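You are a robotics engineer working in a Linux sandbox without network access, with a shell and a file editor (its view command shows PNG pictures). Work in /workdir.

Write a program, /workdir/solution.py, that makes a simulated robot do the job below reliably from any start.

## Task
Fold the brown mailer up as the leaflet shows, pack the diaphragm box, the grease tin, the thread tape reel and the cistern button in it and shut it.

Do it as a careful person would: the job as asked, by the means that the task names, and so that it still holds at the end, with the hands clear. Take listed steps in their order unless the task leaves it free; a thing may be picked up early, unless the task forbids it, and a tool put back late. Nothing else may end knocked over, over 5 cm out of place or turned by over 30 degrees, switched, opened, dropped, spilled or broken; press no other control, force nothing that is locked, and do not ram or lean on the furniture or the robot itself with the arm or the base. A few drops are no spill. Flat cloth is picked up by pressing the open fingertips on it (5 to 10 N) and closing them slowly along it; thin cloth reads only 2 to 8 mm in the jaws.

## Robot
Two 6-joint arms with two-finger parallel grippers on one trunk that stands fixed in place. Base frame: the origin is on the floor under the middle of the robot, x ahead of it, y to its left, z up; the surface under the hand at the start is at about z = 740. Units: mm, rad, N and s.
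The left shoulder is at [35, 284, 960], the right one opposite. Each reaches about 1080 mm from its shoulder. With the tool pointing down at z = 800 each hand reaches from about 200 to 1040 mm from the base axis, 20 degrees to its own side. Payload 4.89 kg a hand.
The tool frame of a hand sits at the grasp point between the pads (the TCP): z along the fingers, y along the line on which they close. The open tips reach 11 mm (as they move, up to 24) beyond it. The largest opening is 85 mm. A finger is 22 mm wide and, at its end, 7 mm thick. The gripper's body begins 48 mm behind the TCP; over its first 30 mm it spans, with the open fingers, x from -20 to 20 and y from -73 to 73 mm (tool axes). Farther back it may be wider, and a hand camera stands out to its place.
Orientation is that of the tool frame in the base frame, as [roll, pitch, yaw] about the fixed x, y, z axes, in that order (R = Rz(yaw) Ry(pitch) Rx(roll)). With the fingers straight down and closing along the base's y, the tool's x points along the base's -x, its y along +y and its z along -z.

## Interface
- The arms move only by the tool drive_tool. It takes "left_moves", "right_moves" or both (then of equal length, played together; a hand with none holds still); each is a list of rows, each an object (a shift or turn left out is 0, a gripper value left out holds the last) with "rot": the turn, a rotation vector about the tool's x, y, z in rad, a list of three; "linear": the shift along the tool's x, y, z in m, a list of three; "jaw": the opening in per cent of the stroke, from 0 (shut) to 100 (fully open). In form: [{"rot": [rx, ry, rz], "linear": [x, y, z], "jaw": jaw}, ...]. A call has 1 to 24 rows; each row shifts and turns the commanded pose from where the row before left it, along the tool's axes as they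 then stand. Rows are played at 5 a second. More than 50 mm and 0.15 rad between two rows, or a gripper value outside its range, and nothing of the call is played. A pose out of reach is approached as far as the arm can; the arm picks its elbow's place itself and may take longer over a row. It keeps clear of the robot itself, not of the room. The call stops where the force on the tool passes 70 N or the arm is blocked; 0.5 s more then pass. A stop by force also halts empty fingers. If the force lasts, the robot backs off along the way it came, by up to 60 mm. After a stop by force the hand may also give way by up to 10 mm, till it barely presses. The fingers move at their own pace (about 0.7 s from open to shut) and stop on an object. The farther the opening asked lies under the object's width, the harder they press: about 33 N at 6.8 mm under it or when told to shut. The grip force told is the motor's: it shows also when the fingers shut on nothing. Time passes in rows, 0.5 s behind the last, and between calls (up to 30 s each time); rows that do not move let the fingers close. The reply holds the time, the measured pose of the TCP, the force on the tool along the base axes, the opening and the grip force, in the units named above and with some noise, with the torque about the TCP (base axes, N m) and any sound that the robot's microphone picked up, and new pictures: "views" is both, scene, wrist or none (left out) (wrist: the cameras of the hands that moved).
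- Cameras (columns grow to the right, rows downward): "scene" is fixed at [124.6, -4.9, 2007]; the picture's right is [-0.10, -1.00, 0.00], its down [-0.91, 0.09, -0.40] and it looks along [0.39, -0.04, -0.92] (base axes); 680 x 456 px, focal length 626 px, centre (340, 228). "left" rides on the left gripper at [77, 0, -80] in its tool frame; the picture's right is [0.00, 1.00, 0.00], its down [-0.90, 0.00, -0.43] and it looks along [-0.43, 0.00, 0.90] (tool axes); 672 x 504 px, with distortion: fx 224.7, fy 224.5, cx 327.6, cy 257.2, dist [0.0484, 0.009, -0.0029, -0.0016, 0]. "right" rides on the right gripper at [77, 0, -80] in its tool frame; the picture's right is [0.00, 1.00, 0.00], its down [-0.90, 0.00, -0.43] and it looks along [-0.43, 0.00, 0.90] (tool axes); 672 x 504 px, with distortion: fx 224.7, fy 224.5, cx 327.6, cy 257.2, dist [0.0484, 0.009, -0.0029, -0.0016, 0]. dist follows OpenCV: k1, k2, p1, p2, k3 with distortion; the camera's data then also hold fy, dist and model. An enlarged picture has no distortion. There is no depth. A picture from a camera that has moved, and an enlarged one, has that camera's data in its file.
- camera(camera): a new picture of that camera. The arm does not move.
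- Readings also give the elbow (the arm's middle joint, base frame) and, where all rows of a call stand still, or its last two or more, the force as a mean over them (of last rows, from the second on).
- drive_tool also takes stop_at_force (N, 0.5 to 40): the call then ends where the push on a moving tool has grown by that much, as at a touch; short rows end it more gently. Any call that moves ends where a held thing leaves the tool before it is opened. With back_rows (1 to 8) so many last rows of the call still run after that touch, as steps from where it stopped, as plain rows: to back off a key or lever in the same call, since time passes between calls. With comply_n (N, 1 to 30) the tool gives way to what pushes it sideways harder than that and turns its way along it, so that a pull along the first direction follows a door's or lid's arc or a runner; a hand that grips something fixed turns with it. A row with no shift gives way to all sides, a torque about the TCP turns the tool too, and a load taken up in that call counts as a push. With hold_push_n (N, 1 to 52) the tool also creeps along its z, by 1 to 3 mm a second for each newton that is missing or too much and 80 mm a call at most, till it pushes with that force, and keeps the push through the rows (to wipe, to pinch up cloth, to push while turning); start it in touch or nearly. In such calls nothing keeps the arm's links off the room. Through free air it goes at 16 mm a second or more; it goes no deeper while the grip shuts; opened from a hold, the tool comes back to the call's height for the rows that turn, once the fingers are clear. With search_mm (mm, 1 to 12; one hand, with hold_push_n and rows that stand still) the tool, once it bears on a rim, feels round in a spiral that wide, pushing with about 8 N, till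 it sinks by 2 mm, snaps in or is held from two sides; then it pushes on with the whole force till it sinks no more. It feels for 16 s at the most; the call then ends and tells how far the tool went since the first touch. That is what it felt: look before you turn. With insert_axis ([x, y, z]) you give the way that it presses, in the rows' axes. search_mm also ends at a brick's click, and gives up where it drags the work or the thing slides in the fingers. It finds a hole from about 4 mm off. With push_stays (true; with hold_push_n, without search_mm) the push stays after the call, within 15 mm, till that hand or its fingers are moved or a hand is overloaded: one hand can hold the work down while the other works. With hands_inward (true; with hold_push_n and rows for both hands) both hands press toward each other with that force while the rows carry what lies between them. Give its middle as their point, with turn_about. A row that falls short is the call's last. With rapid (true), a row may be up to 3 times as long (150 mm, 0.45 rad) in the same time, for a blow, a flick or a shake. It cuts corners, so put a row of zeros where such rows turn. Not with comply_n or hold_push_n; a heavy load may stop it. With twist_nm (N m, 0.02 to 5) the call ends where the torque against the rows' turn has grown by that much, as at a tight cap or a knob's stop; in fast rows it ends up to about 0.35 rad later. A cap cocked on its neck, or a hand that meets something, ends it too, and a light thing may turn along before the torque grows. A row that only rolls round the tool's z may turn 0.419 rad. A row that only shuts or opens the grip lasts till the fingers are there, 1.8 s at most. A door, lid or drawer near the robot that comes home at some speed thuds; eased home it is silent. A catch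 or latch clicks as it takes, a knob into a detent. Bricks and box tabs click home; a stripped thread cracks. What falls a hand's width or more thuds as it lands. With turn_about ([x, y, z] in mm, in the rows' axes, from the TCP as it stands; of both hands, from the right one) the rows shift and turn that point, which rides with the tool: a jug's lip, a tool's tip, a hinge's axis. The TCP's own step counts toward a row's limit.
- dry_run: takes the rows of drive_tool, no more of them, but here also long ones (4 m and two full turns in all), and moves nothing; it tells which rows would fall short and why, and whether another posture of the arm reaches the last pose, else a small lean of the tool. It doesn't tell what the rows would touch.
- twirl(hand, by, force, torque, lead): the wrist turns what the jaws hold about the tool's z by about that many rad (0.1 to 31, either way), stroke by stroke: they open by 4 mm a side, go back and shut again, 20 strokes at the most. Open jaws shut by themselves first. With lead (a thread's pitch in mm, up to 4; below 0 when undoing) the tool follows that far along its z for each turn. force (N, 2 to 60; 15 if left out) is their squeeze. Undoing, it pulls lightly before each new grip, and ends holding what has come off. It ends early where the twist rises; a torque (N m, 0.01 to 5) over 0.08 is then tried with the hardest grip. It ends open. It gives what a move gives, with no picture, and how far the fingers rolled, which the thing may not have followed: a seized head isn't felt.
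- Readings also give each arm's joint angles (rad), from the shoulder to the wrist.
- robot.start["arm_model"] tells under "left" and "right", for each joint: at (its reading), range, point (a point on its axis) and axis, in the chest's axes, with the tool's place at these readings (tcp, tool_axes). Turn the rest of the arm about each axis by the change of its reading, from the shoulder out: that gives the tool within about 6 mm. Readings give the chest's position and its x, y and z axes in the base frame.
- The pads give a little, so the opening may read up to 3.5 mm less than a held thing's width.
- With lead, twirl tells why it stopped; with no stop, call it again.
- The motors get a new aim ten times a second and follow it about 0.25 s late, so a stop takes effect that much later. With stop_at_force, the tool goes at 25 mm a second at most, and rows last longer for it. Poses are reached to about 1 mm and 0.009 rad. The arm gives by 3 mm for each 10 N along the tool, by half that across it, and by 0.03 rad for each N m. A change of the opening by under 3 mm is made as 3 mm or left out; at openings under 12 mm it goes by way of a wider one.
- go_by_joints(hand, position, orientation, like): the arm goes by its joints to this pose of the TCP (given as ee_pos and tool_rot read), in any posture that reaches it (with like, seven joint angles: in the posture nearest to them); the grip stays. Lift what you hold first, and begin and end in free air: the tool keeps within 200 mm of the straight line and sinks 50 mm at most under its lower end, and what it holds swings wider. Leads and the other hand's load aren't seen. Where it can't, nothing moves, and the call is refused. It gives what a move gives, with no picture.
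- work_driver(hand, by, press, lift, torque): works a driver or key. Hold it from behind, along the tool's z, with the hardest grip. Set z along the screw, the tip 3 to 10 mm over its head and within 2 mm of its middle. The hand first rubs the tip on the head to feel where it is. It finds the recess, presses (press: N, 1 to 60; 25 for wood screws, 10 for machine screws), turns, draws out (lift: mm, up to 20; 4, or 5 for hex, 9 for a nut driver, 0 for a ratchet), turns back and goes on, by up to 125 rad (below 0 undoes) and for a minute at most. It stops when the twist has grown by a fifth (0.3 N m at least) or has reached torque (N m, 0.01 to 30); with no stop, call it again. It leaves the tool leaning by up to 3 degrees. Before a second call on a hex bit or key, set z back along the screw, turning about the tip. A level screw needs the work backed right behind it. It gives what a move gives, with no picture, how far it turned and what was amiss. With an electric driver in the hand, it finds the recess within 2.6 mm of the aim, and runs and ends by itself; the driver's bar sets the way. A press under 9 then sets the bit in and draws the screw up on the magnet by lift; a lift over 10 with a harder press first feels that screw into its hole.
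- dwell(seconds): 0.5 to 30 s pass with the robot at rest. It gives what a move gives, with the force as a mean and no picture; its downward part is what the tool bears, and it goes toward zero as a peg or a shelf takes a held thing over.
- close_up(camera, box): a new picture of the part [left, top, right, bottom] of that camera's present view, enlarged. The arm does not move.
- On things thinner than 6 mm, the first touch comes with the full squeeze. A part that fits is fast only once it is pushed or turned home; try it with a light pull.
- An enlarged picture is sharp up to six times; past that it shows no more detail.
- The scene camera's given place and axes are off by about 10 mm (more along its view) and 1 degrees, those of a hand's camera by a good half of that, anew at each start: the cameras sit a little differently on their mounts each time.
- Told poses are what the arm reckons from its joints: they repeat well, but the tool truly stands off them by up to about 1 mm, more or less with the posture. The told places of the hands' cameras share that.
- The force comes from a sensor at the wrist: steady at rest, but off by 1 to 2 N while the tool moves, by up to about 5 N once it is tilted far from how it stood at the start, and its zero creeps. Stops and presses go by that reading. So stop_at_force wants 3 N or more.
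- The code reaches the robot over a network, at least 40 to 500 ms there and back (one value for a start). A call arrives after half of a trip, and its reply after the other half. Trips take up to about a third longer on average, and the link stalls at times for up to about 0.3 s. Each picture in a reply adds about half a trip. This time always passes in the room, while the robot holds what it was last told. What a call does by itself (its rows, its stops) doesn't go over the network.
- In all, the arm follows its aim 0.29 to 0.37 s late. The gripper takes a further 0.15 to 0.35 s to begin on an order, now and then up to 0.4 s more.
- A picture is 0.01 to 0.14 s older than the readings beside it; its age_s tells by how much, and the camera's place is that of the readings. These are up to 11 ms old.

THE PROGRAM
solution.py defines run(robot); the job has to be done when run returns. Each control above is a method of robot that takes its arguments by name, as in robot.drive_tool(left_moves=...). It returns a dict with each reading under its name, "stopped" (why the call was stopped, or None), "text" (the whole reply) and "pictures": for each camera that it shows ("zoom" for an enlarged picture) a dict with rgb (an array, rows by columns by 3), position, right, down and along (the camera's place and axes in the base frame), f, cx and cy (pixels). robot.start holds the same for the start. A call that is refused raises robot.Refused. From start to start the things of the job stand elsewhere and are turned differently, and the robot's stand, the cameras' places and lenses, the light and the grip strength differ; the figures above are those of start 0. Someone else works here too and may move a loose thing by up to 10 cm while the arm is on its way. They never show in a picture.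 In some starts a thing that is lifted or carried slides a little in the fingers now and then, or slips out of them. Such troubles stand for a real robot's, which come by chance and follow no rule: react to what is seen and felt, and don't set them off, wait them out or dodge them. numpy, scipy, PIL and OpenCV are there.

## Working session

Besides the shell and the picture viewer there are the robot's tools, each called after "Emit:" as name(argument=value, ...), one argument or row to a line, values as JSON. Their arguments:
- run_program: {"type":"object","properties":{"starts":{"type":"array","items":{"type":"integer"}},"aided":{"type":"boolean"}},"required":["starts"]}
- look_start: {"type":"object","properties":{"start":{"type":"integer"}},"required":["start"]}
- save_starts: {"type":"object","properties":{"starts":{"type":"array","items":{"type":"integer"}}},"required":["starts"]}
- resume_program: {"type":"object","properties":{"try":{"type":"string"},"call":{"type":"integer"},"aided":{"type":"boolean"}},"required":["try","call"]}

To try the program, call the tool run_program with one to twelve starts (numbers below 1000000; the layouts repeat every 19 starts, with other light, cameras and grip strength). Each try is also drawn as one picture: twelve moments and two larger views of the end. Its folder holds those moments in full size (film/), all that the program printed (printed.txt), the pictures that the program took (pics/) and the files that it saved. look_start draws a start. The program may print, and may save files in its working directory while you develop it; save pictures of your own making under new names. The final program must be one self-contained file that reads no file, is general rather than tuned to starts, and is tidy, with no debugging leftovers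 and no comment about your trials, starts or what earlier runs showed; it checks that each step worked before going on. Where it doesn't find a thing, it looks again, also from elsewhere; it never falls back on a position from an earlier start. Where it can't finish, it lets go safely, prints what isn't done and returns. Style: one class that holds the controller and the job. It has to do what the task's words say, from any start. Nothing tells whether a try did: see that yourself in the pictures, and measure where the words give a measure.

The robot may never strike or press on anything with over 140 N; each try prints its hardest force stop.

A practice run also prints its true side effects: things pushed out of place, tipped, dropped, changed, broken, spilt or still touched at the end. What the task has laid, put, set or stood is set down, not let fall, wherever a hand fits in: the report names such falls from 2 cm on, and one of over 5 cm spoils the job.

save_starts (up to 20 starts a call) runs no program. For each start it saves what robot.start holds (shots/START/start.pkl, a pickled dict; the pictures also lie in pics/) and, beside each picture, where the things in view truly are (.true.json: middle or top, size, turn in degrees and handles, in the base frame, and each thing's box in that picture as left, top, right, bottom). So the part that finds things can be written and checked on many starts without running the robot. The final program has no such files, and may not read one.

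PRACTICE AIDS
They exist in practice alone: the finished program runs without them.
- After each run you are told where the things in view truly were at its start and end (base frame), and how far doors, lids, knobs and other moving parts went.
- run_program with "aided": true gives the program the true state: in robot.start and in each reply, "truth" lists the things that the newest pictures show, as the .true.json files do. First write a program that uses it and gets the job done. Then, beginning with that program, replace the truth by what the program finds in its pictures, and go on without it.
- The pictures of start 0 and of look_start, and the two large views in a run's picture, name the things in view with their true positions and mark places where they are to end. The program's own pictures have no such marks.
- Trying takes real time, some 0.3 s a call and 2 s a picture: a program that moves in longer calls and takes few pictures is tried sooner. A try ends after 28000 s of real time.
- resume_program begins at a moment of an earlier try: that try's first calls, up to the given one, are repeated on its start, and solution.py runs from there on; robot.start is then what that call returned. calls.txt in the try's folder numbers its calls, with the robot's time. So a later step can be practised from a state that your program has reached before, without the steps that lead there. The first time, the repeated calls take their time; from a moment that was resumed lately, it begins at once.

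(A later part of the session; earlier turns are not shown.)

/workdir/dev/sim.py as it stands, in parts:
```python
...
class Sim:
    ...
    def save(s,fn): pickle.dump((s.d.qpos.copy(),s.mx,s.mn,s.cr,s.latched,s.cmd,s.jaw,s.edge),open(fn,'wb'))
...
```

```bash
cd /workdir; cat dev/tail.py; for r in runs/048_*; do echo == $r; grep -n "seated" $r/log.txt | cut -c1-260; done
```

```text
import pickle, time
NAMES = {'front wall': 'front', 'back wall': 'back', 'tuck flap': 'flap'}
AB = lambda n: ''.join(w[0] for w in n.split()).upper() + ('n' if 'wing' in n else '') if ' ' in n else n


class Dev(MailerPacker):
    override = False

    def log(self, *a):
        with open('log.txt', 'a') as f:
            print(f"{self.now['clock']:.0f}", *a, file=f)

    def play(self, steps, **options):
        before = self.now
        stopped = super().play(steps, **options)
        if stopped and 'limit' in stopped:
            for r in before, self.now:
                self.log('   SPIKE', r['clock'], *[f"{h[0]} f={np.round(r[h + '_force'])} p={np.round(r[h + '_ee_pos'], 1)} w={r[h + '_grip_width']}" for h in HANDS])
        if 'views' in options: self.seen = self.now
        extra = [l for l in self.now['text'].split('\n') if l and not l.startswith(('clock', 'left_', 'right_', 'chest', 'stops so far', 'left joints allow', 'right joints allow'))]
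        if extra and 'views' not in options and not ('left the' in (stopped or '') and not self.carrying) and not (stopped and 'stop_at_force' in options and 'left the' not in stopped):
            self.log('   TEXT', ' '.join(extra).split('; the commanded')[0][:150])
        return stopped

    def realign(self, hand):
        before = self.lag(hand)
        super().realign(hand)
        if before > 2.5 or self.lag(hand) > 1.4: self.log('   REALIGN', hand, round(before, 1), round(self.lag(hand), 1))

    def look(self, *hands):
        views = super().look(*hands)
        self.looks = getattr(self, 'looks', 0) + 1
        T = self.seen.get('truth') or []
        T = T['things'] if isinstance(T, dict) else T
        self.T, self.true = {t['name']: t for t in T}, {}
        for n, t in self.T.items():
            if n == 'brown mailer':
                p = TABLE_AXES.T @ (t['centre'] - TABLE_ORIGIN)
                self.true.update(x=p[0], y=p[1], yaw=wrap(t['yaw'] + 90.))
            elif 'now' in t and n.startswith('brown mailer '):
                n = n[13:]
                self.true[NAMES.get(n, n.replace('lid wing', 'wing').replace('outer wall', 'wall').replace('wall top', 'top').replace('inner wall', 'lining'))] = t['now']
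        return views

    def fit(self, *a, **k):
        shape, self.agreement = super().fit(*a, **k)
        return shape, self.agreement

    def compare(self, tag):
        s, t = self.shape, self.true
        self.log(tag, f"L{self.looks} q={self.agreement:.2f} ({s['x']:.0f},{s['y'] - self.edge:.1f},{s['yaw']:.1f})",
                 'err ' + ','.join(f"{wrap(s[k] - t[k]):.1f}" for k in ('x', 'y', 'yaw')) if 'x' in t else '',
                 *[f"{AB(n)}={s[n]:.0f}" + (f"/{t[n]:.0f}" if n in t else '') for n in list(PANELS)[1:] if abs(s[n]) > 2 or abs(t.get(n, 0)) > 2])

    def survey(self):
        super().survey()
        self.compare(f'survey edge {self.edge}')

    def observe(self, *ranges):
        before, views = dict(self.shape), None
        try:
            views = super().observe(*ranges)
        except RuntimeError as e:
            self.log('OBSERVE FAILED', e)
            if not (self.true and self.override):
                raise
        self.compare('  observe')
        self.saved = getattr(self, 'saved', []) + [dict(look=self.looks, clock=self.seen['clock'], before=before, ranges=[(n, list(r)) for n, r in ranges], true=self.true, after=dict(self.shape), mounts=self.mounts, edge=self.edge, things=dict(self.things))]
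        pickle.dump(self.saved, open('observed.pkl', 'wb'))
        if self.override:
            bad = [k for k, v in self.true.items() if abs(wrap(self.shape[k] - v)) > (2.5 if k in ('x', 'y', 'yaw') else 3 if k in ('back', 'lid', 'front') else 15)]
            if bad:
                self.log('    OVERRIDE', *map(AB, bad))
                self.shape.update({k: float(self.true[k]) for k in bad})
            self.use_mailer_frame()
        return views or self.look(*HANDS)

    def match_thing(self, *a):
        r = super().match_thing(*a)
        self.score = r[0]
        return r

    def spot(self, name, views, centres=None, span=(600, 290)):
        ok = super().spot(name, views, centres, span)
        t = self.T.get(name)
        err = np.round(self.things[name][0] - TABLE_AXES.T @ (t['centre'] - TABLE_ORIGIN) + HEIGHT[name] / 2 * Z) if ok and t else None
        if centres or (err is not None and abs(err).max() > 3):
            self.log('    spot', name[:4], f'L{self.looks} {self.score:.2f}', np.int32(self.things[name][0] - (0, self.edge, 0)) if ok else 'NOT SEEN', 'err', err, f"tilt {t['tilt']}" if t and t['tilt'] else '')
        return ok

    def set_down(self, name, hand, width, tip):
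        super().set_down(name, hand, width, tip)
        self.log('    down', name[:4], np.round(self.tip(hand)[0] - tip, 1))

    def press(self, hand, point, force):
        idle = self.now[hand + '_force'][2]
        super().press(hand, point, force)
        self.log('    press', hand[0], force, f"{self.now[hand + '_force'][2] - idle:.0f}N z={self.tip(hand)[0][2]:.1f} clicks {self.clicks}")

    def shove(self, holds, route):
        self.log('    shove', np.int32(holds[1][0][:2]), 'to', np.int32(route[-1][0][:2] - (0, self.edge)), round(route[-1][1]))
        self.shoving = True
        super().shove(holds, route)
        self.shoving = False

    def move(self, *a, **k):
        r = super().move(*a, **k)
        if getattr(self, 'shoving', False) and 'stop_at_force' in k:
            self.log('      f', r, *[f"{np.int32(np.round(TABLE_AXES.T @ self.now[h + '_force']))} z={self.measured(h)[0][2] - 24.2:.1f}" for h in HANDS])
        return r

    def note(self, tag, cam='scene'):
        r = self.robot.camera(camera=cam)
        T = r.get('truth') or []
        T = {t['name'].replace('brown mailer ', ''): t for t in (T['things'] if isinstance(T, dict) else T)}
        m = T.get('brown mailer')
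        self.log(f'[{tag}]', f"({-m['centre'][1]:.0f},{m['centre'][0] - self.edge:.0f},{m['centre'][2]:.0f}) {m['yaw'] + 90:.0f} {m['tilt']}" if m else '',
                 *[f"{AB(n)}={t['now']:.0f}" for n, t in sorted(T.items()) if abs(t.get('now', 0)) > 1.5], '|',
                 *[','.join(f'{v:.0f}' for v in self.axes.T @ TABLE_AXES.T @ self.now[h + '_force']) for h in HANDS])

    def seat_lining(self, side):
        self.note('lifted', HANDS[side > 0])
        super().seat_lining(side)
        self.note('seated', HANDS[side > 0])

    def clear_wing(self, side, back):
        super().clear_wing(side, back)
        self.note('wing', HANDS[side > 0])

    def withdraw(self):
        self.log('WITHDRAW')
        super().withdraw()


def announce(name):
    def method(self, *a, **k):
        self.log(name, *a)
        try:
            return getattr(MailerPacker, name)(self, *a, **k)
        except Exception as e:
            self.log('ERROR in', name, str(e)[:150])
            raise
    setattr(Dev, name, method)


for name in 'park turn_blank find fold_back_wall ease_lid_back fold_front_wall fold_ears slide_tray roll_side stow draw_to_slot crease_lid tuck_lid_in draw_blank_in'.split():
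    announce(name)


def run(robot):
    Dev(robot).work()
== runs/048_start76
47:364 [seated] (-45,16,741) 0 0 BW=86 FW=90 LBE=88 LFE=90 RBE=90 RFE=90 RIW=100 ROW=90 RWT=78 | 0,-1,36 -0,1,-1
55:428 [seated] (-49,18,741) 0 0 FW=90 LFE=90 LIW=100 LOW=90 LWT=80 RBE=90 RFE=90 RIW=88 ROW=89 RWT=91 | -0,1,-1 2,-3,33
== runs/048_start77
50:496 [seated] (-29,16,741) 1 0 BW=87 FW=90 LBE=90 LFE=92 RFE=90 RIW=100 RLWn=-13 ROW=90 RWT=79 | -1,-5,29 1,1,-0
58:574 [seated] (-31,20,741) 1 0 FW=90 LFE=90 LIW=100 LOW=90 LWT=78 RBE=90 RFE=90 RIW=88 ROW=89 RWT=91 | -0,-0,-1 3,-4,31
== runs/048_start85
42:379 [seated] (-49,20,741) 0 0 BW=86 FW=90 LBE=89 LFE=92 RBE=90 RFE=90 RIW=99 ROW=90 RWT=80 | -3,-4,33 0,-1,-2
50:448 [seated] (-51,22,741) 0 0 FW=90 LFE=90 LIW=99 LOW=90 LWT=80 RBE=90 RFE=90 RIW=88 ROW=89 RWT=91 | -0,-0,-0 3,-3,30
== runs/048_start87
39:373 [seated] (-57,18,741) 0 0 BW=88 FW=91 LBE=90 LFE=91 RFE=90 RIW=99 RLWn=-13 ROW=90 RWT=80 | -1,-4,36 -1,0,0
46:444 [seated] (-59,20,741) 0 0 FW=91 LFE=90 LIW=100 LOW=90 LWT=79 RBE=90 RFE=90 RIW=88 ROW=89 RWT=91 | 1,0,0 -2,-4,35
== runs/048_start88
45:457 [seated] (-34,18,741) 1 0 BW=87 FW=90 LBE=89 LFE=92 RFE=90 RIW=99 RLWn=-13 ROW=90 RWT=80 | -2,-2,33 1,0,-0
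53:534 [seated] (-36,22,741) 1 0 FW=90 LFE=90 LIW=99 LOW=90 LWT=80 RBE=90 RFE=90 RIW=88 ROW=89 RWT=91 | 0,0,-1 2,-2,33
== runs/048_start90
46:412 [seated] (-45,18,741) 0 0 BW=86 FW=90 LBE=88 LFE=90 RFE=90 RIW=101 RLWn=-12 ROW=90 RWT=78 | -2,-4,34 -0,0,0
54:482 [seated] (-49,22,741) 1 0 FW=90 LFE=90 LIW=109 LOW=90 LWT=70 RBE=90 RFE=90 RIW=88 ROW=89 RWT=91 | 0,0,-1 -1,-2,34
60:528 [seated] (-51,22,741) 0 0 BW=90 LFE=90 LIW=102 LOW=90 LWT=77 RBE=90 RFE=90 RIW=88 ROW=89 RWT=91 | -0,0,-1 2,-4,35
== runs/048_start93
39:377 [seated] (-40,14,741) 1 0 BW=87 FW=90 LBE=89 LFE=89 RFE=90 RIW=109 RLWn=-13 ROW=90 RWT=70 | -2,-5,35 1,0,-0
46:438 [seated] (-41,16,741) 1 0 BW=85 FW=90 LBE=89 LFE=89 RBE=90 RFE=90 RIW=109 ROW=90 RWT=70 | -2,-5,34 1,1,0
56:519 [seated] (-51,16,741) -2 0 BW=88 FW=90 LBE=89 LFE=89 RBE=88 RFE=89 RIW=70 RLWn=-12 ROW=52 RWT=50 | 1,-8,36 1,1,-0
63:583 [seated] (-53,18,741) -2 0 BW=86 FW=90 LBE=89 LFE=89 RBE=90 RFE=90 RIW=105 ROW=90 RWT=70 | -1,-6,34 1,0,-1
== runs/048_start94
34:358 [seated] (-46,18,741) 1 0 BW=86 FW=90 LBE=89 LFE=89 RBE=90 RFE=90 RIW=99 ROW=90 RWT=80 | -3,-5,33 0,0,-0
42:431 [seated] (-49,22,741) 1 0 FW=90 LFE=90 LIW=100 LOW=90 LWT=79 RBE=90 RFE=90 RIW=88 ROW=89 RWT=91 | -0,-0,0 -1,-4,31
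```

```bash
cd /workdir; for r in runs/047_*; do echo == $r; grep -n "seated" $r/log.txt | cut -c1-260; done; diff dev/main_047.py dev/main.py
```

```text
== runs/047_start58
121:575 [seated] (-41,20,741) 1 0 BW=88 FW=90 LBE=89 LFE=92 RFE=90 RIW=99 RLWn=-12 ROW=90 RWT=80 | 2,-2,30 -1,0,-0
129:642 [seated] (-44,22,741) 0 0 BW=91 FW=90 LFE=90 LIW=102 LLWn=-12 LOW=90 LWT=77 RFE=90 RIW=88 ROW=89 RWT=91 | -0,-0,-0 -3,-0,29
== runs/047_start61
85:453 [seated] (-56,18,741) 0 0 BW=88 FW=90 LBE=92 LFE=91 RFE=90 RIW=99 RLWn=-13 ROW=90 RWT=80 | 3,-2,34 1,-0,-2
92:519 [seated] (-58,20,741) 0 0 BW=90 FW=90 LIW=101 LOW=90 LWT=78 RBE=90 RFE=90 RIW=88 ROW=89 RWT=91 | -0,-0,0 -2,-2,30
== runs/047_start62
53:442 [seated] (-51,16,741) 0 0 BW=87 FW=90 LBE=89 LFE=91 RFE=90 RIW=100 RLWn=-12 ROW=90 RWT=79 | 5,-2,33 -0,-0,-0
90:543 [seated] (-60,18,741) 0 0 BW=90 FW=90 LIW=100 LOW=90 LWT=79 RBE=90 RFE=90 RIW=88 ROW=89 RWT=91 | 0,0,-0 -3,-2,32
== runs/047_start66
53:468 [seated] (-53,16,741) 0 0 BW=87 FW=90 LBE=90 LFE=92 RFE=90 RIW=99 RLWn=-13 ROW=90 RWT=80 | 6,-2,34 0,-0,-1
61:545 [seated] (-56,16,741) 0 0 BW=90 FW=90 LIW=102 LOW=90 LWT=77 RBE=90 RFE=90 RIW=88 ROW=89 RWT=91 | 1,1,-1 -2,0,31
== runs/047_start68
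41:398 [seated] (-60,18,741) 0 0 BW=86 FW=90 LBE=90 LFE=91 RFE=90 RIW=100 RLWn=-13 ROW=90 RWT=79 | 3,-3,34 1,0,0
49:476 [seated] (-62,19,741) 0 0 BW=91 FW=90 LIW=99 LOW=90 LWT=80 RBE=90 RFE=90 RIW=89 ROW=89 RWT=91 | -1,0,-1 -3,-1,34
== runs/047_start69
53:409 [seated] (-35,18,741) 1 0 BW=86 FW=90 LBE=88 LFE=90 RFE=90 RIW=100 RLWn=-14 ROW=90 RWT=78 | 3,-3,33 -0,-1,-0
90:497 [seated] (-41,18,741) 0 0 BW=90 LFE=90 LIW=99 LOW=90 LWT=80 RBE=90 RFE=90 RIW=87 ROW=89 RWT=92 | 0,-0,-1 -3,-2,32
== runs/047_start70
54:434 [seated] (-49,16,741) 0 0 BW=86 FW=90 LBE=89 LFE=90 RBE=88 RFE=89 RIW=62 ROW=51 RWT=52 | 3,-1,31 -0,0,0
61:494 [seated] (-51,16,741) 1 0 BW=86 FW=90 LBE=89 LFE=90 RBE=90 RFE=90 RIW=102 ROW=90 RWT=77 | 1,-1,34 -0,0,0
69:562 [seated] (-53,18,741) 1 0 BW=91 FW=90 LIW=99 LOW=90 LWT=80 RBE=90 RFE=90 RIW=90 ROW=89 RWT=90 | -1,1,-0 -5,-0,30
== runs/047_start71
143:530 [seated] (-51,18,741) 0 0 BW=86 FW=90 LBE=93 LFE=90 RFE=90 RIW=100 RLWn=-14 ROW=90 RWT=79 | 2,-3,34 -0,1,-1
152:600 [seated] (-53,20,741) 0 0 BW=90 FW=90 LIW=100 LOW=90 LWT=80 RBE=90 RFE=90 RIW=88 ROW=89 RWT=91 | -0,-1,-1 -6,0,30
== runs/047_start72
49:421 [seated] (-48,18,741) 0 0 BW=87 FW=90 LBE=90 LFE=92 RFE=90 RIW=100 RLWn=-12 ROW=90 RWT=78 | 4,-2,32 -0,-1,1
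57:493 [seated] (-51,20,741) 0 0 BW=90 FW=90 LFE=90 LIW=101 LWT=78 RBE=90 RFE=90 RIW=88 ROW=89 RWT=91 | 0,0,-0 -5,-1,32
== runs/047_start73
53:422 [seated] (-53,18,741) 0 0 BW=86 FW=90 LBE=89 LFE=91 RFE=90 RIW=102 RLWn=-13 ROW=90 RWT=77 | 4,-2,34 0,-0,-0
61:488 [seated] (-57,20,741) 0 0 BW=91 LFE=90 LIW=102 LOW=90 LWT=77 RBE=90 RFE=90 RIW=89 ROW=89 RWT=90 | -0,1,-0 -3,-1,32
== runs/047_start74
78:434 [seated] (-33,18,741) 0 0 BW=86 FW=90 LBE=88 LFE=91 RFE=90 RIW=100 RLWn=-13 ROW=90 RWT=79 | 4,-3,33 -0,1,0
116:530 [seated] (-39,20,741) 0 0 BW=90 LFE=90 LIW=99 LOW=90 LWT=80 RBE=90 RFE=90 RIW=86 ROW=89 RWT=94 | 1,-0,-0 -4,-2,34
== runs/047_start75
69:386 [seated] (-50,18,741) 0 0 BW=86 FW=90 LBE=89 LFE=91 RFE=90 RIW=100 RLWn=-13 ROW=90 RWT=79 | 3,-4,34 1,-1,-0
108:483 [seated] (-56,20,741) 0 0 BW=90 FW=90 LIW=99 LOW=90 LWT=80 RBE=90 RFE=90 RIW=88 ROW=89 RWT=91 | -0,-1,0 -3,-5,32
897c897,898
<         self.go('right', *[self.before_front_wall(a) for a in range(0, 151, 10)], speed=55)
---
>         self.go('right', *[self.before_front_wall(a) for a in range(0, 111, 10)], speed=55)
>         self.go('right', *[self.before_front_wall(a) for a in range(120, 151, 10)], speed=15)
991,992c992,996
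<         """Turns the lining down over the ears, pinches it till its tabs are over their slots and lets it sink in."""
<         hand, up = HANDS[side > 0], attitude(back=-10)
---
>         """Turns the lining down over the ears, pinches it till its tabs are over their slots and lets it sink in.
> 
>         The other hand eases its pressure during the pinch, so that the tray can follow the fingers."""
>         (hand, other), up = HANDS[::-side], attitude(back=-10)
>         pin, post = self.tip(other)
995c999,1000
<         self.go(hand, *[((side * (85.5 + width / 4), 0, 14), up, width) for width in np.linspace(36.4, 22, 5)], speed=30)
---
>         self.go(other, (against((*pin[:2], CARD - 1), Z, post), post), speed=20)
>         self.go(hand, ((side * 91, 0, 14), up, 22), speed=30)
996a1002
>         self.go(other, (pin, post), speed=25)
1061a1068,1070
>     def in_frame(self, name):
>         return self.axes.T @ (self.things[name][0] - self.origin)
> 
1079a1089,1103
>     def draw_to_slot(self, name):
>         """Presses on a thing that lies askew in the tray and draws it to its slot, or else to where it can be taken."""
>         self.use_mailer_frame()
>         place, goal, R = self.in_frame(name), self.slot(name), attitude(back=-18)
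>         if abs(place[2] - goal[2]) > 5:
>             goal = self.slot(REEL)
>         hand, side = HANDS[int(place[0] > 0)], SIDES[int(place[0] > 0)]
>         top = vec(*np.clip(place[:2], (-55, -30), (55, 25)), place[2] + HEIGHT[name])
>         above = top * (1, 1, 0) + 75 * Z
>         self.go(hand, ((side * 215, -20, 120), R, 0), (above, R), (top + 10 * Z, R))
>         self.press(hand, top, 9)
>         end = self.tip(hand)[0] + (goal - place) * (1, 1, 0)
>         self.go(hand, (end, R), speed=20)
>         self.go(hand, ((end[0], end[1], 75), R), speed=60)
> 
1095,1096c1119,1121
<         for _ in range(6):
<             if not self.attempt(f'Packing the {name}', self.stow, name):
---
>         action = self.stow
>         for attempt in range(8):
>             if not self.attempt(f'Packing the {name}', action, name):
1097a1123
>             action = self.stow
1100c1126,1128
<             elif np.linalg.norm(self.axes.T @ (self.things[name][0] - self.origin) - self.slot(name)) < 13:
---
>                 continue
>             off = self.in_frame(name) - self.slot(name)
>             if np.linalg.norm(off) < 8 + attempt:
1101a1130,1131
>             if abs(off[2]) < 5 and attempt % 3 < 2 or not self.choose_grasp(name, (PACKING_LEAN,), False):
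>                 action = self.draw_to_slot
1174c1204
<         self.go('right', self.on_lid(86), self.on_lid(90), self.on_lid(90, gap=-2), speed=25)
---
>         self.go('right', self.on_lid(86), self.on_lid(90), self.on_lid(90, gap=-3.5), speed=25)
```

```bash
cd /workdir; sed -n 28,80p runs/048_start93/log.txt | cut -c1-230; echo; sed -n 40,66p runs/048_start90/log.txt | cut -c1-230
```

```text
250 fold_ears 1
255     press l 28 26N z=-5.6 clicks 0
289   observe L16 q=1.00 (-42,59.9,0.3) err -0.9,0.4,0.3 front=90 back=87 LFE=-45 LBE=-43/-43 RFE=90 RBE=90/88 RWn=-13/-13
289 fold_ears -1
294     press r 28 27N z=-5.8 clicks 0
328   observe L17 q=1.00 (-42,60.0,0.3) err -1.2,0.5,0.3 front=89 back=87 LFE=90 LBE=90/89 RFE=90 RBE=90/88 RWn=-13/-13
328 slide_tray 16
346   observe L18 q=0.99 (-42,14.5,0.0) err -0.6,0.0,0.0 front=91 back=87 LFE=90 LBE=90/89 RFE=90 RBE=90/88 RWn=-13/-13
346 roll_side 1 0
351     press l 33 34N z=-6.8 clicks 0
361 [lifted] (-41,14,741) 0 0 BW=87 FW=90 LBE=89 LFE=90 RBE=91 RFE=93 RIW=12 RLWn=-13 ROW=91 RWT=48 | 2,-5,35 6,1,3
377 [seated] (-40,14,741) 1 0 BW=87 FW=90 LBE=89 LFE=89 RFE=90 RIW=109 RLWn=-13 ROW=90 RWT=70 | -2,-5,35 1,0,-0
384     press r 32 31N z=38.1 clicks 0
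396   observe L19 q=0.98 (-41,15.3,0.5) err -0.9,-0.2,-0.5 front=91 back=87 LFE=90 LBE=90/89 RFE=90 RBE=90/88 RWn=-13/-13 RW=52/52 RT=43/53 RL=63/64
396 roll_side 1 1
401     press l 33 33N z=-7.1 clicks 0
418 [wing] (-41,16,741) 1 0 BW=86 FW=90 LBE=89 LFE=89 RFE=89 | 2,-5,33 3,0,2
422 [lifted] (-41,16,741) 1 0 BW=86 FW=90 LBE=89 LFE=89 RBE=88 RFE=89 RIW=64 RLWn=-13 ROW=82 RWT=56 | 3,-4,33 4,-1,2
438 [seated] (-41,16,741) 1 0 BW=85 FW=90 LBE=89 LFE=89 RBE=90 RFE=90 RIW=109 ROW=90 RWT=70 | -2,-5,34 1,1,0
445     press r 32 31N z=38.8 clicks 0
450     press r 42 39N z=35.9 clicks 0
455     press r 42 41N z=35.0 clicks 0
468   observe L20 q=0.98 (-42,16.9,1.0) err -1.4,0.4,-0.0 front=91 back=86 LFE=90 LBE=90/89 RFE=90 RBE=90/87 RWn=-12/-13 RW=52/52 RT=44/53 RL=63/65
468 roll_side 1 2
474     press l 33 33N z=-7.7 clicks 0
491 [wing] (-42,18,741) 2 0 BW=87 FW=90 LBE=89 LFE=89 RFE=89 | -0,-3,33 1,1,1
494 [lifted] (-42,18,741) 2 0 BW=87 FW=90 LBE=89 LFE=89 RBE=89 RFE=89 RIW=63 RLWn=-12 ROW=82 RWT=56 | 0,-3,34 4,1,4
513    TEXT heard: click, click
519 [seated] (-51,16,741) -2 0 BW=88 FW=90 LBE=89 LFE=89 RBE=88 RFE=89 RIW=70 RLWn=-12 ROW=52 RWT=50 | 1,-8,36 1,1,-0
526     press r 32 30N z=37.0 clicks 2
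538   observe L21 q=0.98 (-54,16.5,-1.9) err -1.5,-0.0,0.1 front=91 back=89 LFE=90 LBE=90/89 RFE=90 RBE=90/88 RWn=-12/-12 RW=52 RT=45/46 RL=63/71
538 roll_side 1 3
543     press l 33 35N z=-8.1 clicks 2
561 [wing] (-53,18,741) -2 0 BW=86 FW=90 LBE=89 LFE=89 RFE=93 | 1,-3,35 2,1,1
565 [lifted] (-53,18,741) -2 0 BW=86 FW=90 LBE=89 LFE=89 RBE=88 RFE=93 RIW=70 RLWn=-13 ROW=82 RWT=51 | 1,-3,35 3,0,3
583 [seated] (-53,18,741) -2 0 BW=86 FW=90 LBE=89 LFE=89 RBE=90 RFE=90 RIW=105 ROW=90 RWT=70 | -1,-6,34 1,0,-1
590     press r 32 32N z=39.2 clicks 2
600   observe L22 q=0.99 (-55,18.0,-1.6) err -1.5,0.5,0.4 front=91 back=87 LFE=90 LBE=90/89 RFE=90 RBE=90/87 RWn=-12/-13 RW=52/52 RT=45/51 RL=63/70
600 WITHDRAW

359   observe L21 q=1.00 (-49,57.8,1.9) err -1.1,0.3,-0.1 front=89 back=88 LFE=90 LBE=90/88 RFE=90 RBE=90/90 RWn=-13/-12
359 slide_tray 16
378   observe L22 q=0.99 (-49,17.2,-0.2) err -1.1,0.7,-0.2 front=91 back=87 LFE=90 LBE=90/88 RFE=90 RBE=90/90 RWn=-13/-12
378 roll_side 1 0
383     press l 33 35N z=-7.0 clicks 0
394 [lifted] (-48,18,741) 0 0 BW=86 FW=90 LBE=88 LFE=91 RBE=90 RFE=91 RIW=12 RLWn=-12 ROW=91 RWT=50 | 4,-3,33 3,0,4
412 [seated] (-45,18,741) 0 0 BW=86 FW=90 LBE=88 LFE=90 RFE=90 RIW=101 RLWn=-12 ROW=90 RWT=78 | -2,-4,34 -0,0,0
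418    TEXT heard: click, click
419     press r 32 30N z=38.2 clicks 2
431   observe L23 q=0.98 (-47,19.1,0.3) err -1.6,0.6,0.3 front=91 back=89 LFE=90 LBE=90/88 RFE=90 RBE=90/90 RWn=-13/-12 RW=90/89 RT=90/91 RL=90/88
431 roll_side -1 0
437     press r 33 32N z=-8.3 clicks 0
455 [wing] (-45,20,741) 0 0 BW=91 FW=90 LFE=90 RBE=90 RFE=90 RIW=88 RLWn=-12 ROW=89 RWT=91 | 2,-2,-2 -1,-3,33
465 [lifted] (-45,20,741) 1 0 LBE=90 LFE=90 LIW=12 LOW=91 LWT=47 RBE=90 RFE=90 RIW=88 ROW=89 RWT=91 | -1,-1,1 -0,-2,33
482 [seated] (-49,22,741) 1 0 FW=90 LFE=90 LIW=109 LOW=90 LWT=70 RBE=90 RFE=90 RIW=88 ROW=89 RWT=91 | 0,0,-1 -1,-2,34
490     press l 32 31N z=40.1 clicks 0
502   observe L24 q=0.97 (-49,21.6,0.7) err -1.2,0.1,-0.3 front=91 back=91 LFE=90 LBE=90/88 LWn=-11/-12 LW=52/52 LT=41/53 LL=62/63 RFE=90 RBE=90/90 RWn=-13/-12 RW=90 RT=90/91 RL=90
502 roll_side -1 1
508     press r 33 34N z=-8.8 clicks 0
512 [lifted] (-48,22,741) 1 0 LBE=89 LFE=89 LIW=63 LOW=77 LWT=54 RBE=90 RFE=90 RIW=88 ROW=89 RWT=91 | 0,-1,-2 -1,-5,35
528 [seated] (-51,22,741) 0 0 BW=90 LFE=90 LIW=102 LOW=90 LWT=77 RBE=90 RFE=90 RIW=88 ROW=89 RWT=91 | -0,0,-1 2,-4,35
534    TEXT heard: click, click
535     press l 32 32N z=38.3 clicks 2
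548   observe L25 q=0.97 (-52,22.5,0.3) err -0.6,-0.0,0.3 front=91 back=90 LFE=90 LBE=90/90 LWn=-11/-12 LW=90/89 LT=90/90 LL=90 RFE=90 RBE=90/90 RWn=-12/-12 RW=90/89 RT=90/91 RL=90
548 slide_tray 90
567   observe L26 q=0.99 (-51,90.5,-0.0) err -1.5,-0.0,-0.0 front=91 back=91 LFE=90 LBE=90/90 LWn=-11/-12 LW=90/89 LT=90/90 LL=90 RFE=90 RBE=90/90 RWn=-12/-12 RW=90/89 RT=90/91 RL=90
567 stow diaphragm box
```

```bash
cd /workdir; sed -n 50,200p runs/048_start88/log.txt | cut -c1-230; cat runs/048_start88/printed.txt | tail; ls runs/048_start88/pics | tail -30
```

```text
485     press r 33 34N z=-8.4 clicks 0
503 [wing] (-34,20,741) 1 0 BW=91 FW=90 LFE=92 RBE=90 RFE=90 RIW=88 RLWn=-13 ROW=89 RWT=91 | -1,1,-1 0,-3,34
515 [lifted] (-34,20,741) 1 0 LBE=90 LFE=92 LIW=12 LOW=91 LWT=49 RBE=90 RFE=90 RIW=88 ROW=89 RWT=91 | -3,2,2 0,-2,33
534 [seated] (-36,22,741) 1 0 FW=90 LFE=90 LIW=99 LOW=90 LWT=80 RBE=90 RFE=90 RIW=88 ROW=89 RWT=91 | 0,0,-1 2,-2,33
541    TEXT heard: click, click
542     press l 32 31N z=37.6 clicks 2
555   observe L24 q=0.99 (-37,21.4,0.7) err -0.5,-0.1,-0.3 front=91 back=91 LFE=90 LBE=90/90 LWn=-11/-12 LW=89/89 LT=90/91 LL=90 RFE=90 RBE=90/90 RWn=-13/-13 RW=90/89 RT=90/91 RL=90
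555 slide_tray 90
578   observe L25 q=1.00 (-37,90.2,0.3) err -1.0,0.7,0.3 front=91 back=91 LFE=90 LBE=90/90 LWn=-11/-12 LW=90/89 LT=90/91 LL=90 RFE=90 RBE=90/90 RWn=-12/-13 RW=90/89 RT=90/91 RL=90
578 stow diaphragm box
583     spot diap L26 0.88 [-341  290    0] err [-0. -1.  0.] 
596 ASKEW diaphragm box (10, 20)
605     down diap [-0.9 -0.8  1. ]
615     spot diap L28 0.90 [-32 108   3] err [-1. -0.  0.] 
615 draw_to_slot diaphragm box
622     press r 9 9N z=20.2 clicks 2
635     spot diap L30 0.90 [-71  94   3] err [-1. -1.  0.] 
635 stow grease tin
641     spot grea L31 0.93 [-360  150    0] err [-1. -1.  0.] 
660     down grea [-0.1 -0.4  1.1]
670     spot grea L33 0.89 [-73  94  22] err [-1. -0.  0.] 
670 stow thread tape reel
673     spot thre L34 0.94 [289 159   0] err [-1.  2.  0.] 
689    TEXT stopped in row 3 (right hand): the held thing left the tool
689 ERROR in stow stopped in row 3 (right hand): the held thing left the tool; the commanded pose is now the measured one
689 WITHDRAW
705   observe L35 q=0.97 (-79,76.7,0.6) err -0.8,0.2,0.6 front=91 back=91 LFE=90/90 LBE=90/90 LWn=-11/-12 LW=90/89 LT=90/91 LL=90/88 RFE=90 RBE=90 RWn=-12/-13 RW=90 RT=90/94 RL=90
716     spot thre L37 0.25 NOT SEEN err None tilt 90
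716 find thread tape reel
744 ERROR in find the thread tape reel was not found
744 WITHDRAW
Packing the thread tape reel: stopped in row 3 (right hand): the held thing left the tool; the commanded pose is now the measured one
Stopped: the thread tape reel was not found. Not done: pack the thread tape reel; pack the cistern button; fold the wings and the flap; shut the lid
374_right.json
374_right.png
379_left.json
379_left.png
381_left.json
381_left.png
384_left.json
384_left.png
384_right.json
384_right.png
387_left.json
387_left.png
387_right.json
387_right.png
390_left.json
390_left.png
390_right.json
390_right.png
392_left.json
392_left.png
392_right.json
392_right.png
394_left.json
394_left.png
394_right.json
394_right.png
396_left.json
396_left.png
396_right.json
396_right.png
```

```bash
cd /workdir; ls runs/048_start88 runs/048_start88/film; grep -n "" runs/048_start88/calls.txt | sed -n 338,366p | cut -c1-250
```

```text
runs/048_start88:
calls.txt
film
film.png
log.txt
observed.pkl
pics
printed.txt
solution.py

runs/048_start88/film:
00_0s.png
01_24s.png
02_64s.png
03_86s.png
04_110s.png
05_164s.png
06_235s.png
07_298s.png
08_371s.png
09_461s.png
10_639s.png
11_745s.png
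338:338 724.4 s drive_tool
339:339 725.5 s drive_tool
340:340 727.1 s go_by_joints
341:341 729.4 s drive_tool
342:342 730.6 s drive_tool
343:343 733.6 s drive_tool
344:344 734.8 s drive_tool
345:345 738.8 s drive_tool
346:346 739.9 s drive_tool
347:347 743.0 s drive_tool
348:348 744.1 s drive_tool
```

```bash
cd /workdir; awk '$2>668 && $2<700' runs/048_start88/calls.txt; cat /tmp/body.py; python3 -c "
from PIL import Image
a=Image.open('runs/048_start88/film/10_639s.png');b=Image.open('runs/048_start88/film/11_745s.png');print(a.size)
im=Image.new('RGB',(a.width*2,a.height));im.paste(a,(0,0));im.paste(b,(a.width,0));im.save('/tmp/v.png')"
```

```text
309 669.6 s drive_tool
310 672.3 s drive_tool
311 673.4 s drive_tool
312 674.9 s drive_tool
313 676.7 s drive_tool
314 678.5 s drive_tool
315 680.1 s drive_tool
316 681.5 s drive_tool
317 684.0 s drive_tool
318 685.8 s drive_tool
319 688.2 s drive_tool
320 689.3 s drive_tool
321 691.5 s drive_tool
322 693.5 s drive_tool
323 695.1 s drive_tool
324 698.2 s drive_tool

class Askew(Dev):
    """Sets one thing down at a wrong place in the tray, to exercise the recovery."""
    wrong = None
    def set_down(self, name, hand, width, tip):
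        if self.wrong and self.wrong[0] == name and not self.flat() and abs(tip[0]) < 100:
            _, there, lower = self.wrong; self.wrong = None
            self.log('ASKEW', name, there)
            tip = vec(*there, tip[2] - lower)
            self.go(hand, ((*there, 70), None), speed=100)
        super().set_down(name, hand, width, tip)

def run(robot):
    j = Askew(robot)
    T = robot.start.get('truth') or []
    T = T['things'] if isinstance(T, dict) else T
    m = [t for t in T if t['name'] == 'brown mailer']
    key = (round(m[0]['centre'][0] / 2), round(m[0]['centre'][1] / 2)) if m else (0, 0)
    for (x, y), wrong in {(612, 57): (BOX, (-50, -22), 0), (571, 46): (REEL, (46, -20), 0), (536, 13): (TIN, (45, -22), 19), (656, 37): (BUTTON, (44, -10), 0), (625, 6): (BOX, (10, 20), 0)}.items():
        if abs(key[0] * 2 - x) < 4 and abs(key[1] * 2 - y) < 4: j.wrong = wrong
    j.work()
(640, 400)
```

View /tmp/v.png

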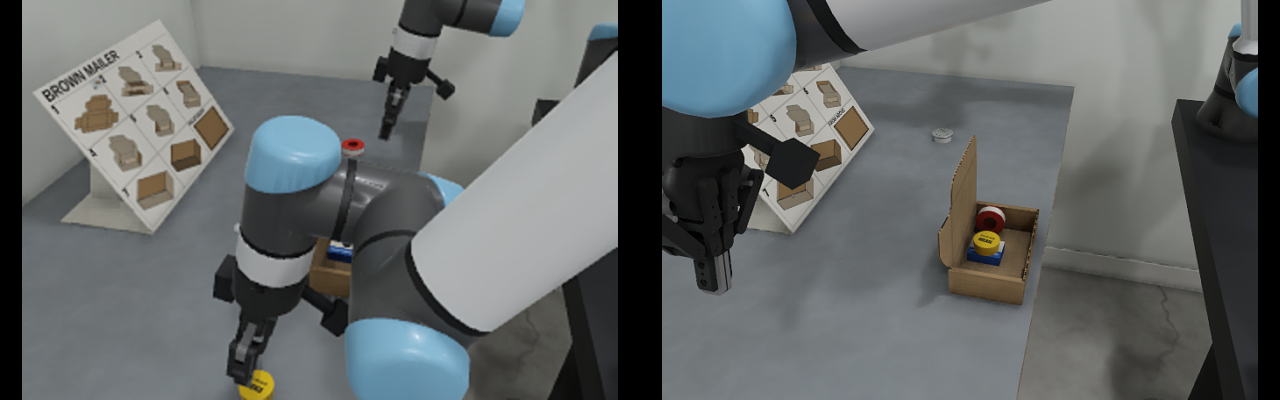

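```bash
cd /workdir; for r in runs/044_* runs/047_* runs/048_*; do grep -H -n "left the\|slipped\|NOT SEEN\|thud\|tilt" $r/log.txt | cut -c1-200; done
```

```text
runs/044_start19/log.txt:18:120    TEXT stopped in row 3 (left hand): the held thing left the tool
runs/044_start19/log.txt:21:151    TEXT stopped in row 4 (left hand): the held thing left the tool
runs/044_start19/log.txt:26:183    TEXT stopped in row 3 (left hand): the held thing left the tool
runs/044_start19/log.txt:80:657    TEXT stopped in row 2 (right hand): the held thing left the tool
runs/044_start20/log.txt:30:210    TEXT stopped in row 3 (left hand): the held thing left the tool
runs/044_start20/log.txt:33:244    TEXT stopped in row 4 (left hand): the held thing left the tool
runs/044_start20/log.txt:38:282    TEXT stopped in row 3 (left hand): the held thing left the tool
runs/044_start20/log.txt:73:581    TEXT stopped in row 3 (left hand): the held thing left the tool
runs/044_start22/log.txt:27:194    TEXT stopped in row 4 (left hand): the held thing left the tool
runs/044_start22/log.txt:30:228    TEXT stopped in row 4 (left hand): the held thing left the tool
runs/044_start22/log.txt:35:265    TEXT stopped in row 4 (left hand): the held thing left the tool
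runs/044_start25/log.txt:17:137    TEXT stopped in row 3 (left hand): the held thing left the tool
runs/044_start25/log.txt:20:173    TEXT stopped in row 4 (left hand): the held thing left the tool
runs/044_start25/log.txt:25:214    TEXT stopped in row 4 (left hand): the held thing left the tool
runs/044_start25/log.txt:85:849    TEXT stopped in row 2 (right hand): the held thing left the tool
runs/044_start26/log.txt:18:141    TEXT stopped in row 4 (left hand): the held thing left the tool
runs/044_start26/log.txt:21:176    TEXT stopped in row 4 (left hand): the held thing left the tool
runs/044_start26/log.txt:26:215    TEXT stopped in row 4 (left hand): the held thing left the tool
runs/044_start26/log.txt:59:541     spot diap L24 0.39 NOT SEEN err None 
runs/044_start27/log.txt:26:186    TEXT stopped in row 3 (left hand): the held thing left the tool
runs/044_start27/log.txt:29:218    TEXT stopped in row 4 (left hand): the held thing left the tool
runs/044_start27/log.txt:34:252    TEXT stopped in row 3 (left hand): the held thing left the tool
runs/044_start27/log.txt:87:659     spot diap L36 0.00 NOT SEEN err None 
runs/044_start27/log.txt:110:872    TEXT stopped in row 2 (right hand): the held thing left the tool
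runs/044_start29/log.txt:34:270    TEXT stopped in row 4 (left hand): the held thing left the tool
runs/044_start29/log.txt:37:308    TEXT stopped in row 4 (left hand): the held thing left the tool
runs/044_start29/log.txt:42:351    TEXT stopped in row 3 (left hand): the held thing left the tool
runs/044_start29/log.txt:103:950    TEXT stopped in row 2 (right hand): the held thing left the tool
runs/047_start58/log.txt:35:235    TEXT stopped in row 4 (left hand): the held thing left the tool
runs/047_start58/log.txt:38:268    TEXT stopped in row 4 (left hand): the held thing left the tool
runs/047_start58/log.txt:44:304    TEXT stopped in row 4 (left hand): the held thing left the tool
runs/047_start58/log.txt:137:696     spot diap L34 0.42 NOT SEEN err None 
runs/047_start58/log.txt:140:716    TEXT stopped in row 6 (left hand): the held thing left the tool
runs/047_start58/log.txt:141:716 ERROR in stow stopped in row 6 (left hand): the held thing left the tool; the commanded pose is now the measured one
runs/047_start58/log.txt:144:738     spot diap L39 0.00 NOT SEEN err None 
runs/047_start61/log.txt:28:182    TEXT stopped in row 3 (left hand): the held thing left the tool
runs/047_start61/log.txt:31:213    TEXT stopped in row 4 (left hand): the held thing left the tool
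runs/047_start61/log.txt:36:246    TEXT stopped in row 3 (left hand): the held thing left the tool
runs/047_start62/log.txt:28:196    TEXT stopped in row 4 (left hand): the held thing left the tool
runs/047_start62/log.txt:31:228    TEXT stopped in row 4 (left hand): the held thing left the tool
runs/047_start62/log.txt:36:264    TEXT stopped in row 4 (left hand): the held thing left the tool
runs/047_start66/log.txt:28:202    TEXT stopped in row 3 (left hand): the held thing left the tool
runs/047_start66/log.txt:31:237    TEXT stopped in row 4 (left hand): the held thing left the tool
runs/047_start66/log.txt:36:274    TEXT stopped in row 3 (left hand): the held thing left the tool
runs/047_start68/log.txt:16:127    TEXT stopped in row 4 (left hand): the held thing left the tool
runs/047_start68/log.txt:19:162    TEXT stopped in row 4 (left hand): the held thing left the tool
runs/047_start68/log.txt:24:201    TEXT stopped in row 3 (left hand): the held thing left the tool
runs/047_start68/log.txt:76:749    TEXT stopped in row 2 (right hand): the held thing left the tool
runs/047_start69/log.txt:28:174    TEXT stopped in row 3 (left hand): the held thing left the tool
runs/047_start69/log.txt:31:206    TEXT stopped in row 4 (left hand): the held thing left the tool
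runs/047_start69/log.txt:36:240    TEXT stopped in row 3 (left hand): the held thing left the tool
runs/047_start70/log.txt:29:191    TEXT stopped in row 3 (left hand): the held thing left the tool
runs/047_start70/log.txt:32:225    TEXT stopped in row 4 (left hand): the held thing left the tool
runs/047_start70/log.txt:37:258    TEXT stopped in row 3 (left hand): the held thing left the tool
runs/047_start71/log.txt:24:154    TEXT stopped in row 3 (left hand): the held thing left the tool
runs/047_start71/log.txt:27:186    TEXT stopped in row 4 (left hand): the held thing left the tool
runs/047_start71/log.txt:32:223    TEXT stopped in row 3 (left hand): the held thing left the tool
runs/047_start72/log.txt:24:164    TEXT stopped in row 3 (left hand): the held thing left the tool
runs/047_start72/log.txt:27:199    TEXT stopped in row 4 (left hand): the held thing left the tool
runs/047_start72/log.txt:32:235    TEXT stopped in row 3 (left hand): the held thing left the tool
runs/047_start73/log.txt:28:182    TEXT stopped in row 4 (left hand): the held thing left the tool
runs/047_start73/log.txt:31:215    TEXT stopped in row 4 (left hand): the held thing left the tool
runs/047_start73/log.txt:36:249    TEXT stopped in row 3 (left hand): the held thing left the tool
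runs/047_start73/log.txt:77:599    TEXT stopped in row 4 (right hand): the held thing left the tool
runs/047_start73/log.txt:78:599 ERROR in stow stopped in row 4 (right hand): the held thing left the tool; the commanded pose is now the measured one
runs/047_start73/log.txt:81:622     spot thre L37 0.00 NOT SEEN err None 
runs/047_start73/log.txt:96:765    TEXT stopped in row 2 (right hand): the held thing left the tool
runs/047_start74/log.txt:21:153    TEXT stopped in row 4 (left hand): the held thing left the tool
runs/047_start74/log.txt:24:186    TEXT stopped in row 4 (left hand): the held thing left the tool
runs/047_start74/log.txt:29:220    TEXT stopped in row 3 (left hand): the held thing left the tool
runs/047_start74/log.txt:143:771    TEXT stopped in row 2 (right hand): the held thing left the tool
runs/047_start75/log.txt:12:95    TEXT stopped in row 3 (left hand): the held thing left the tool
runs/047_start75/log.txt:15:130    TEXT stopped in row 4 (left hand): the held thing left the tool
runs/047_start75/log.txt:20:167    TEXT stopped in row 4 (left hand): the held thing left the tool
runs/047_start75/log.txt:134:725    TEXT stopped in row 2 (right hand): the held thing left the tool
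runs/048_start77/log.txt:66:633    TEXT stopped in row 4 (left hand): the held thing left the tool
runs/048_start77/log.txt:67:633 ERROR in stow stopped in row 4 (left hand): the held thing left the tool; the commanded pose is now the measured one
runs/048_start77/log.txt:70:660     spot diap L31 0.00 NOT SEEN err None tilt 180
runs/048_start77/log.txt:74:672     spot diap L33 0.82 [-171   74    0] err [-1. -0.  0.] tilt 180
runs/048_start77/log.txt:76:694     spot diap L34 0.87 [-339   68    0] err [ 1. -1.  0.] tilt 180
runs/048_start77/log.txt:77:705     spot diap L36 0.00 NOT SEEN err None tilt 180
runs/048_start77/log.txt:80:717     spot diap L38 0.88 [-340   69    0] err [-0. -0.  0.] tilt 180
runs/048_start77/log.txt:82:748     spot diap L40 0.88 [-70  92   3] err [ 1. -0.  0.] tilt 180
runs/048_start88/log.txt:3:34     spot diap L6 0.26 NOT SEEN err None 
runs/048_start88/log.txt:73:689    TEXT stopped in row 3 (right hand): the held thing left the tool
runs/048_start88/log.txt:74:689 ERROR in stow stopped in row 3 (right hand): the held thing left the tool; the commanded pose is now the measured one
runs/048_start88/log.txt:77:716     spot thre L37 0.25 NOT SEEN err None tilt 90
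```

```bash
cd /workdir; for s in 87 94; do awk '$2>0' runs/048_start$s/calls.txt >/dev/null; done; grep -n "stow thread" -A3 runs/048_start87/log.txt runs/048_start94/log.txt runs/048_start76/log.txt| cut -c1-150; awk '$2>655 && $2<675' runs/048_start88/calls.txt;  awk '$2>633 && $2<662' runs/048_start88/calls.txt; ls runs/048_start88/pics | tr '\n' ' ' | tail -c 900
```

```text
runs/048_start87/log.txt:64:564 stow thread tape reel
runs/048_start87/log.txt-65-567     spot thre L30 0.92 [239 159   0] err [-1. -0.  0.] 
runs/048_start87/log.txt-66-586     down thre [ 0.9 -1.   1.6]
runs/048_start87/log.txt-67-594     spot thre L32 0.81 [-24  94   3] err [0. 1. 0.] 
--
runs/048_start94/log.txt:56:539 stow thread tape reel
runs/048_start94/log.txt-57-542     spot thre L26 0.92 [248 116   0] err [-1.  1.  0.] 
runs/048_start94/log.txt-58-560     down thre [ 0.  -0.6 -1.5]
runs/048_start94/log.txt-59-569     spot thre L28 0.87 [-17  94   3] err [-2.  1.  0.] 
--
runs/048_start76/log.txt:69:519 stow thread tape reel
runs/048_start76/log.txt-70-522     spot thre L30 0.93 [260 206   0] err [-2.  1.  0.] 
runs/048_start76/log.txt-71-538     down thre [ 1.  -0.7  1.9]
runs/048_start76/log.txt-72-546     spot thre L32 0.88 [-18  93   3] err [-2.  1.  0.] 
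301 657.3 s drive_tool
302 658.5 s drive_tool
303 660.1 s drive_tool
304 661.5 s drive_tool
305 663.5 s drive_tool
306 664.6 s drive_tool
307 666.4 s drive_tool
308 667.5 s drive_tool
309 669.6 s drive_tool
310 672.3 s drive_tool
311 673.4 s drive_tool
312 674.9 s drive_tool
289 635.1 s drive_tool
290 638.1 s drive_tool
291 639.3 s drive_tool
292 640.6 s go_by_joints
293 642.0 s drive_tool
294 644.1 s drive_tool
295 645.9 s drive_tool
296 647.5 s drive_tool
297 648.9 s drive_tool
298 651.4 s drive_tool
299 653.1 s drive_tool
300 654.7 s drive_tool
301 657.3 s drive_tool
302 658.5 s drive_tool
303 660.1 s drive_tool
304 661.5 s drive_tool
8_right.png 262_left.json 262_left.png 267_left.json 267_left.png 279_left.json 279_left.png 290_left.json 290_left.png 290_right.json 290_right.png 299_left.json 299_left.png 299_right.json 299_right.png 305_left.json 305_left.png 321_left.json 321_left.png 323_left.json 323_left.png 331_right.json 331_right.png 333_right.json 333_right.png 336_left.json 336_left.png 352_left.json 352_left.png 354_left.json 354_left.png 357_right.json 357_right.png 374_left.json 374_left.png 374_right.json 374_right.png 379_left.json 379_left.png 381_left.json 381_left.png 384_left.json 384_left.png 384_right.json 384_right.png 387_left.json 387_left.png 387_right.json 387_right.png 390_left.json 390_left.png 390_right.json 390_right.png 392_left.json 392_left.png 392_right.json 392_right.png 394_left.json 394_left.png 394_right.json 394_right.png 396_left.json 396_left.png 396_right.json 396_right.png 
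```

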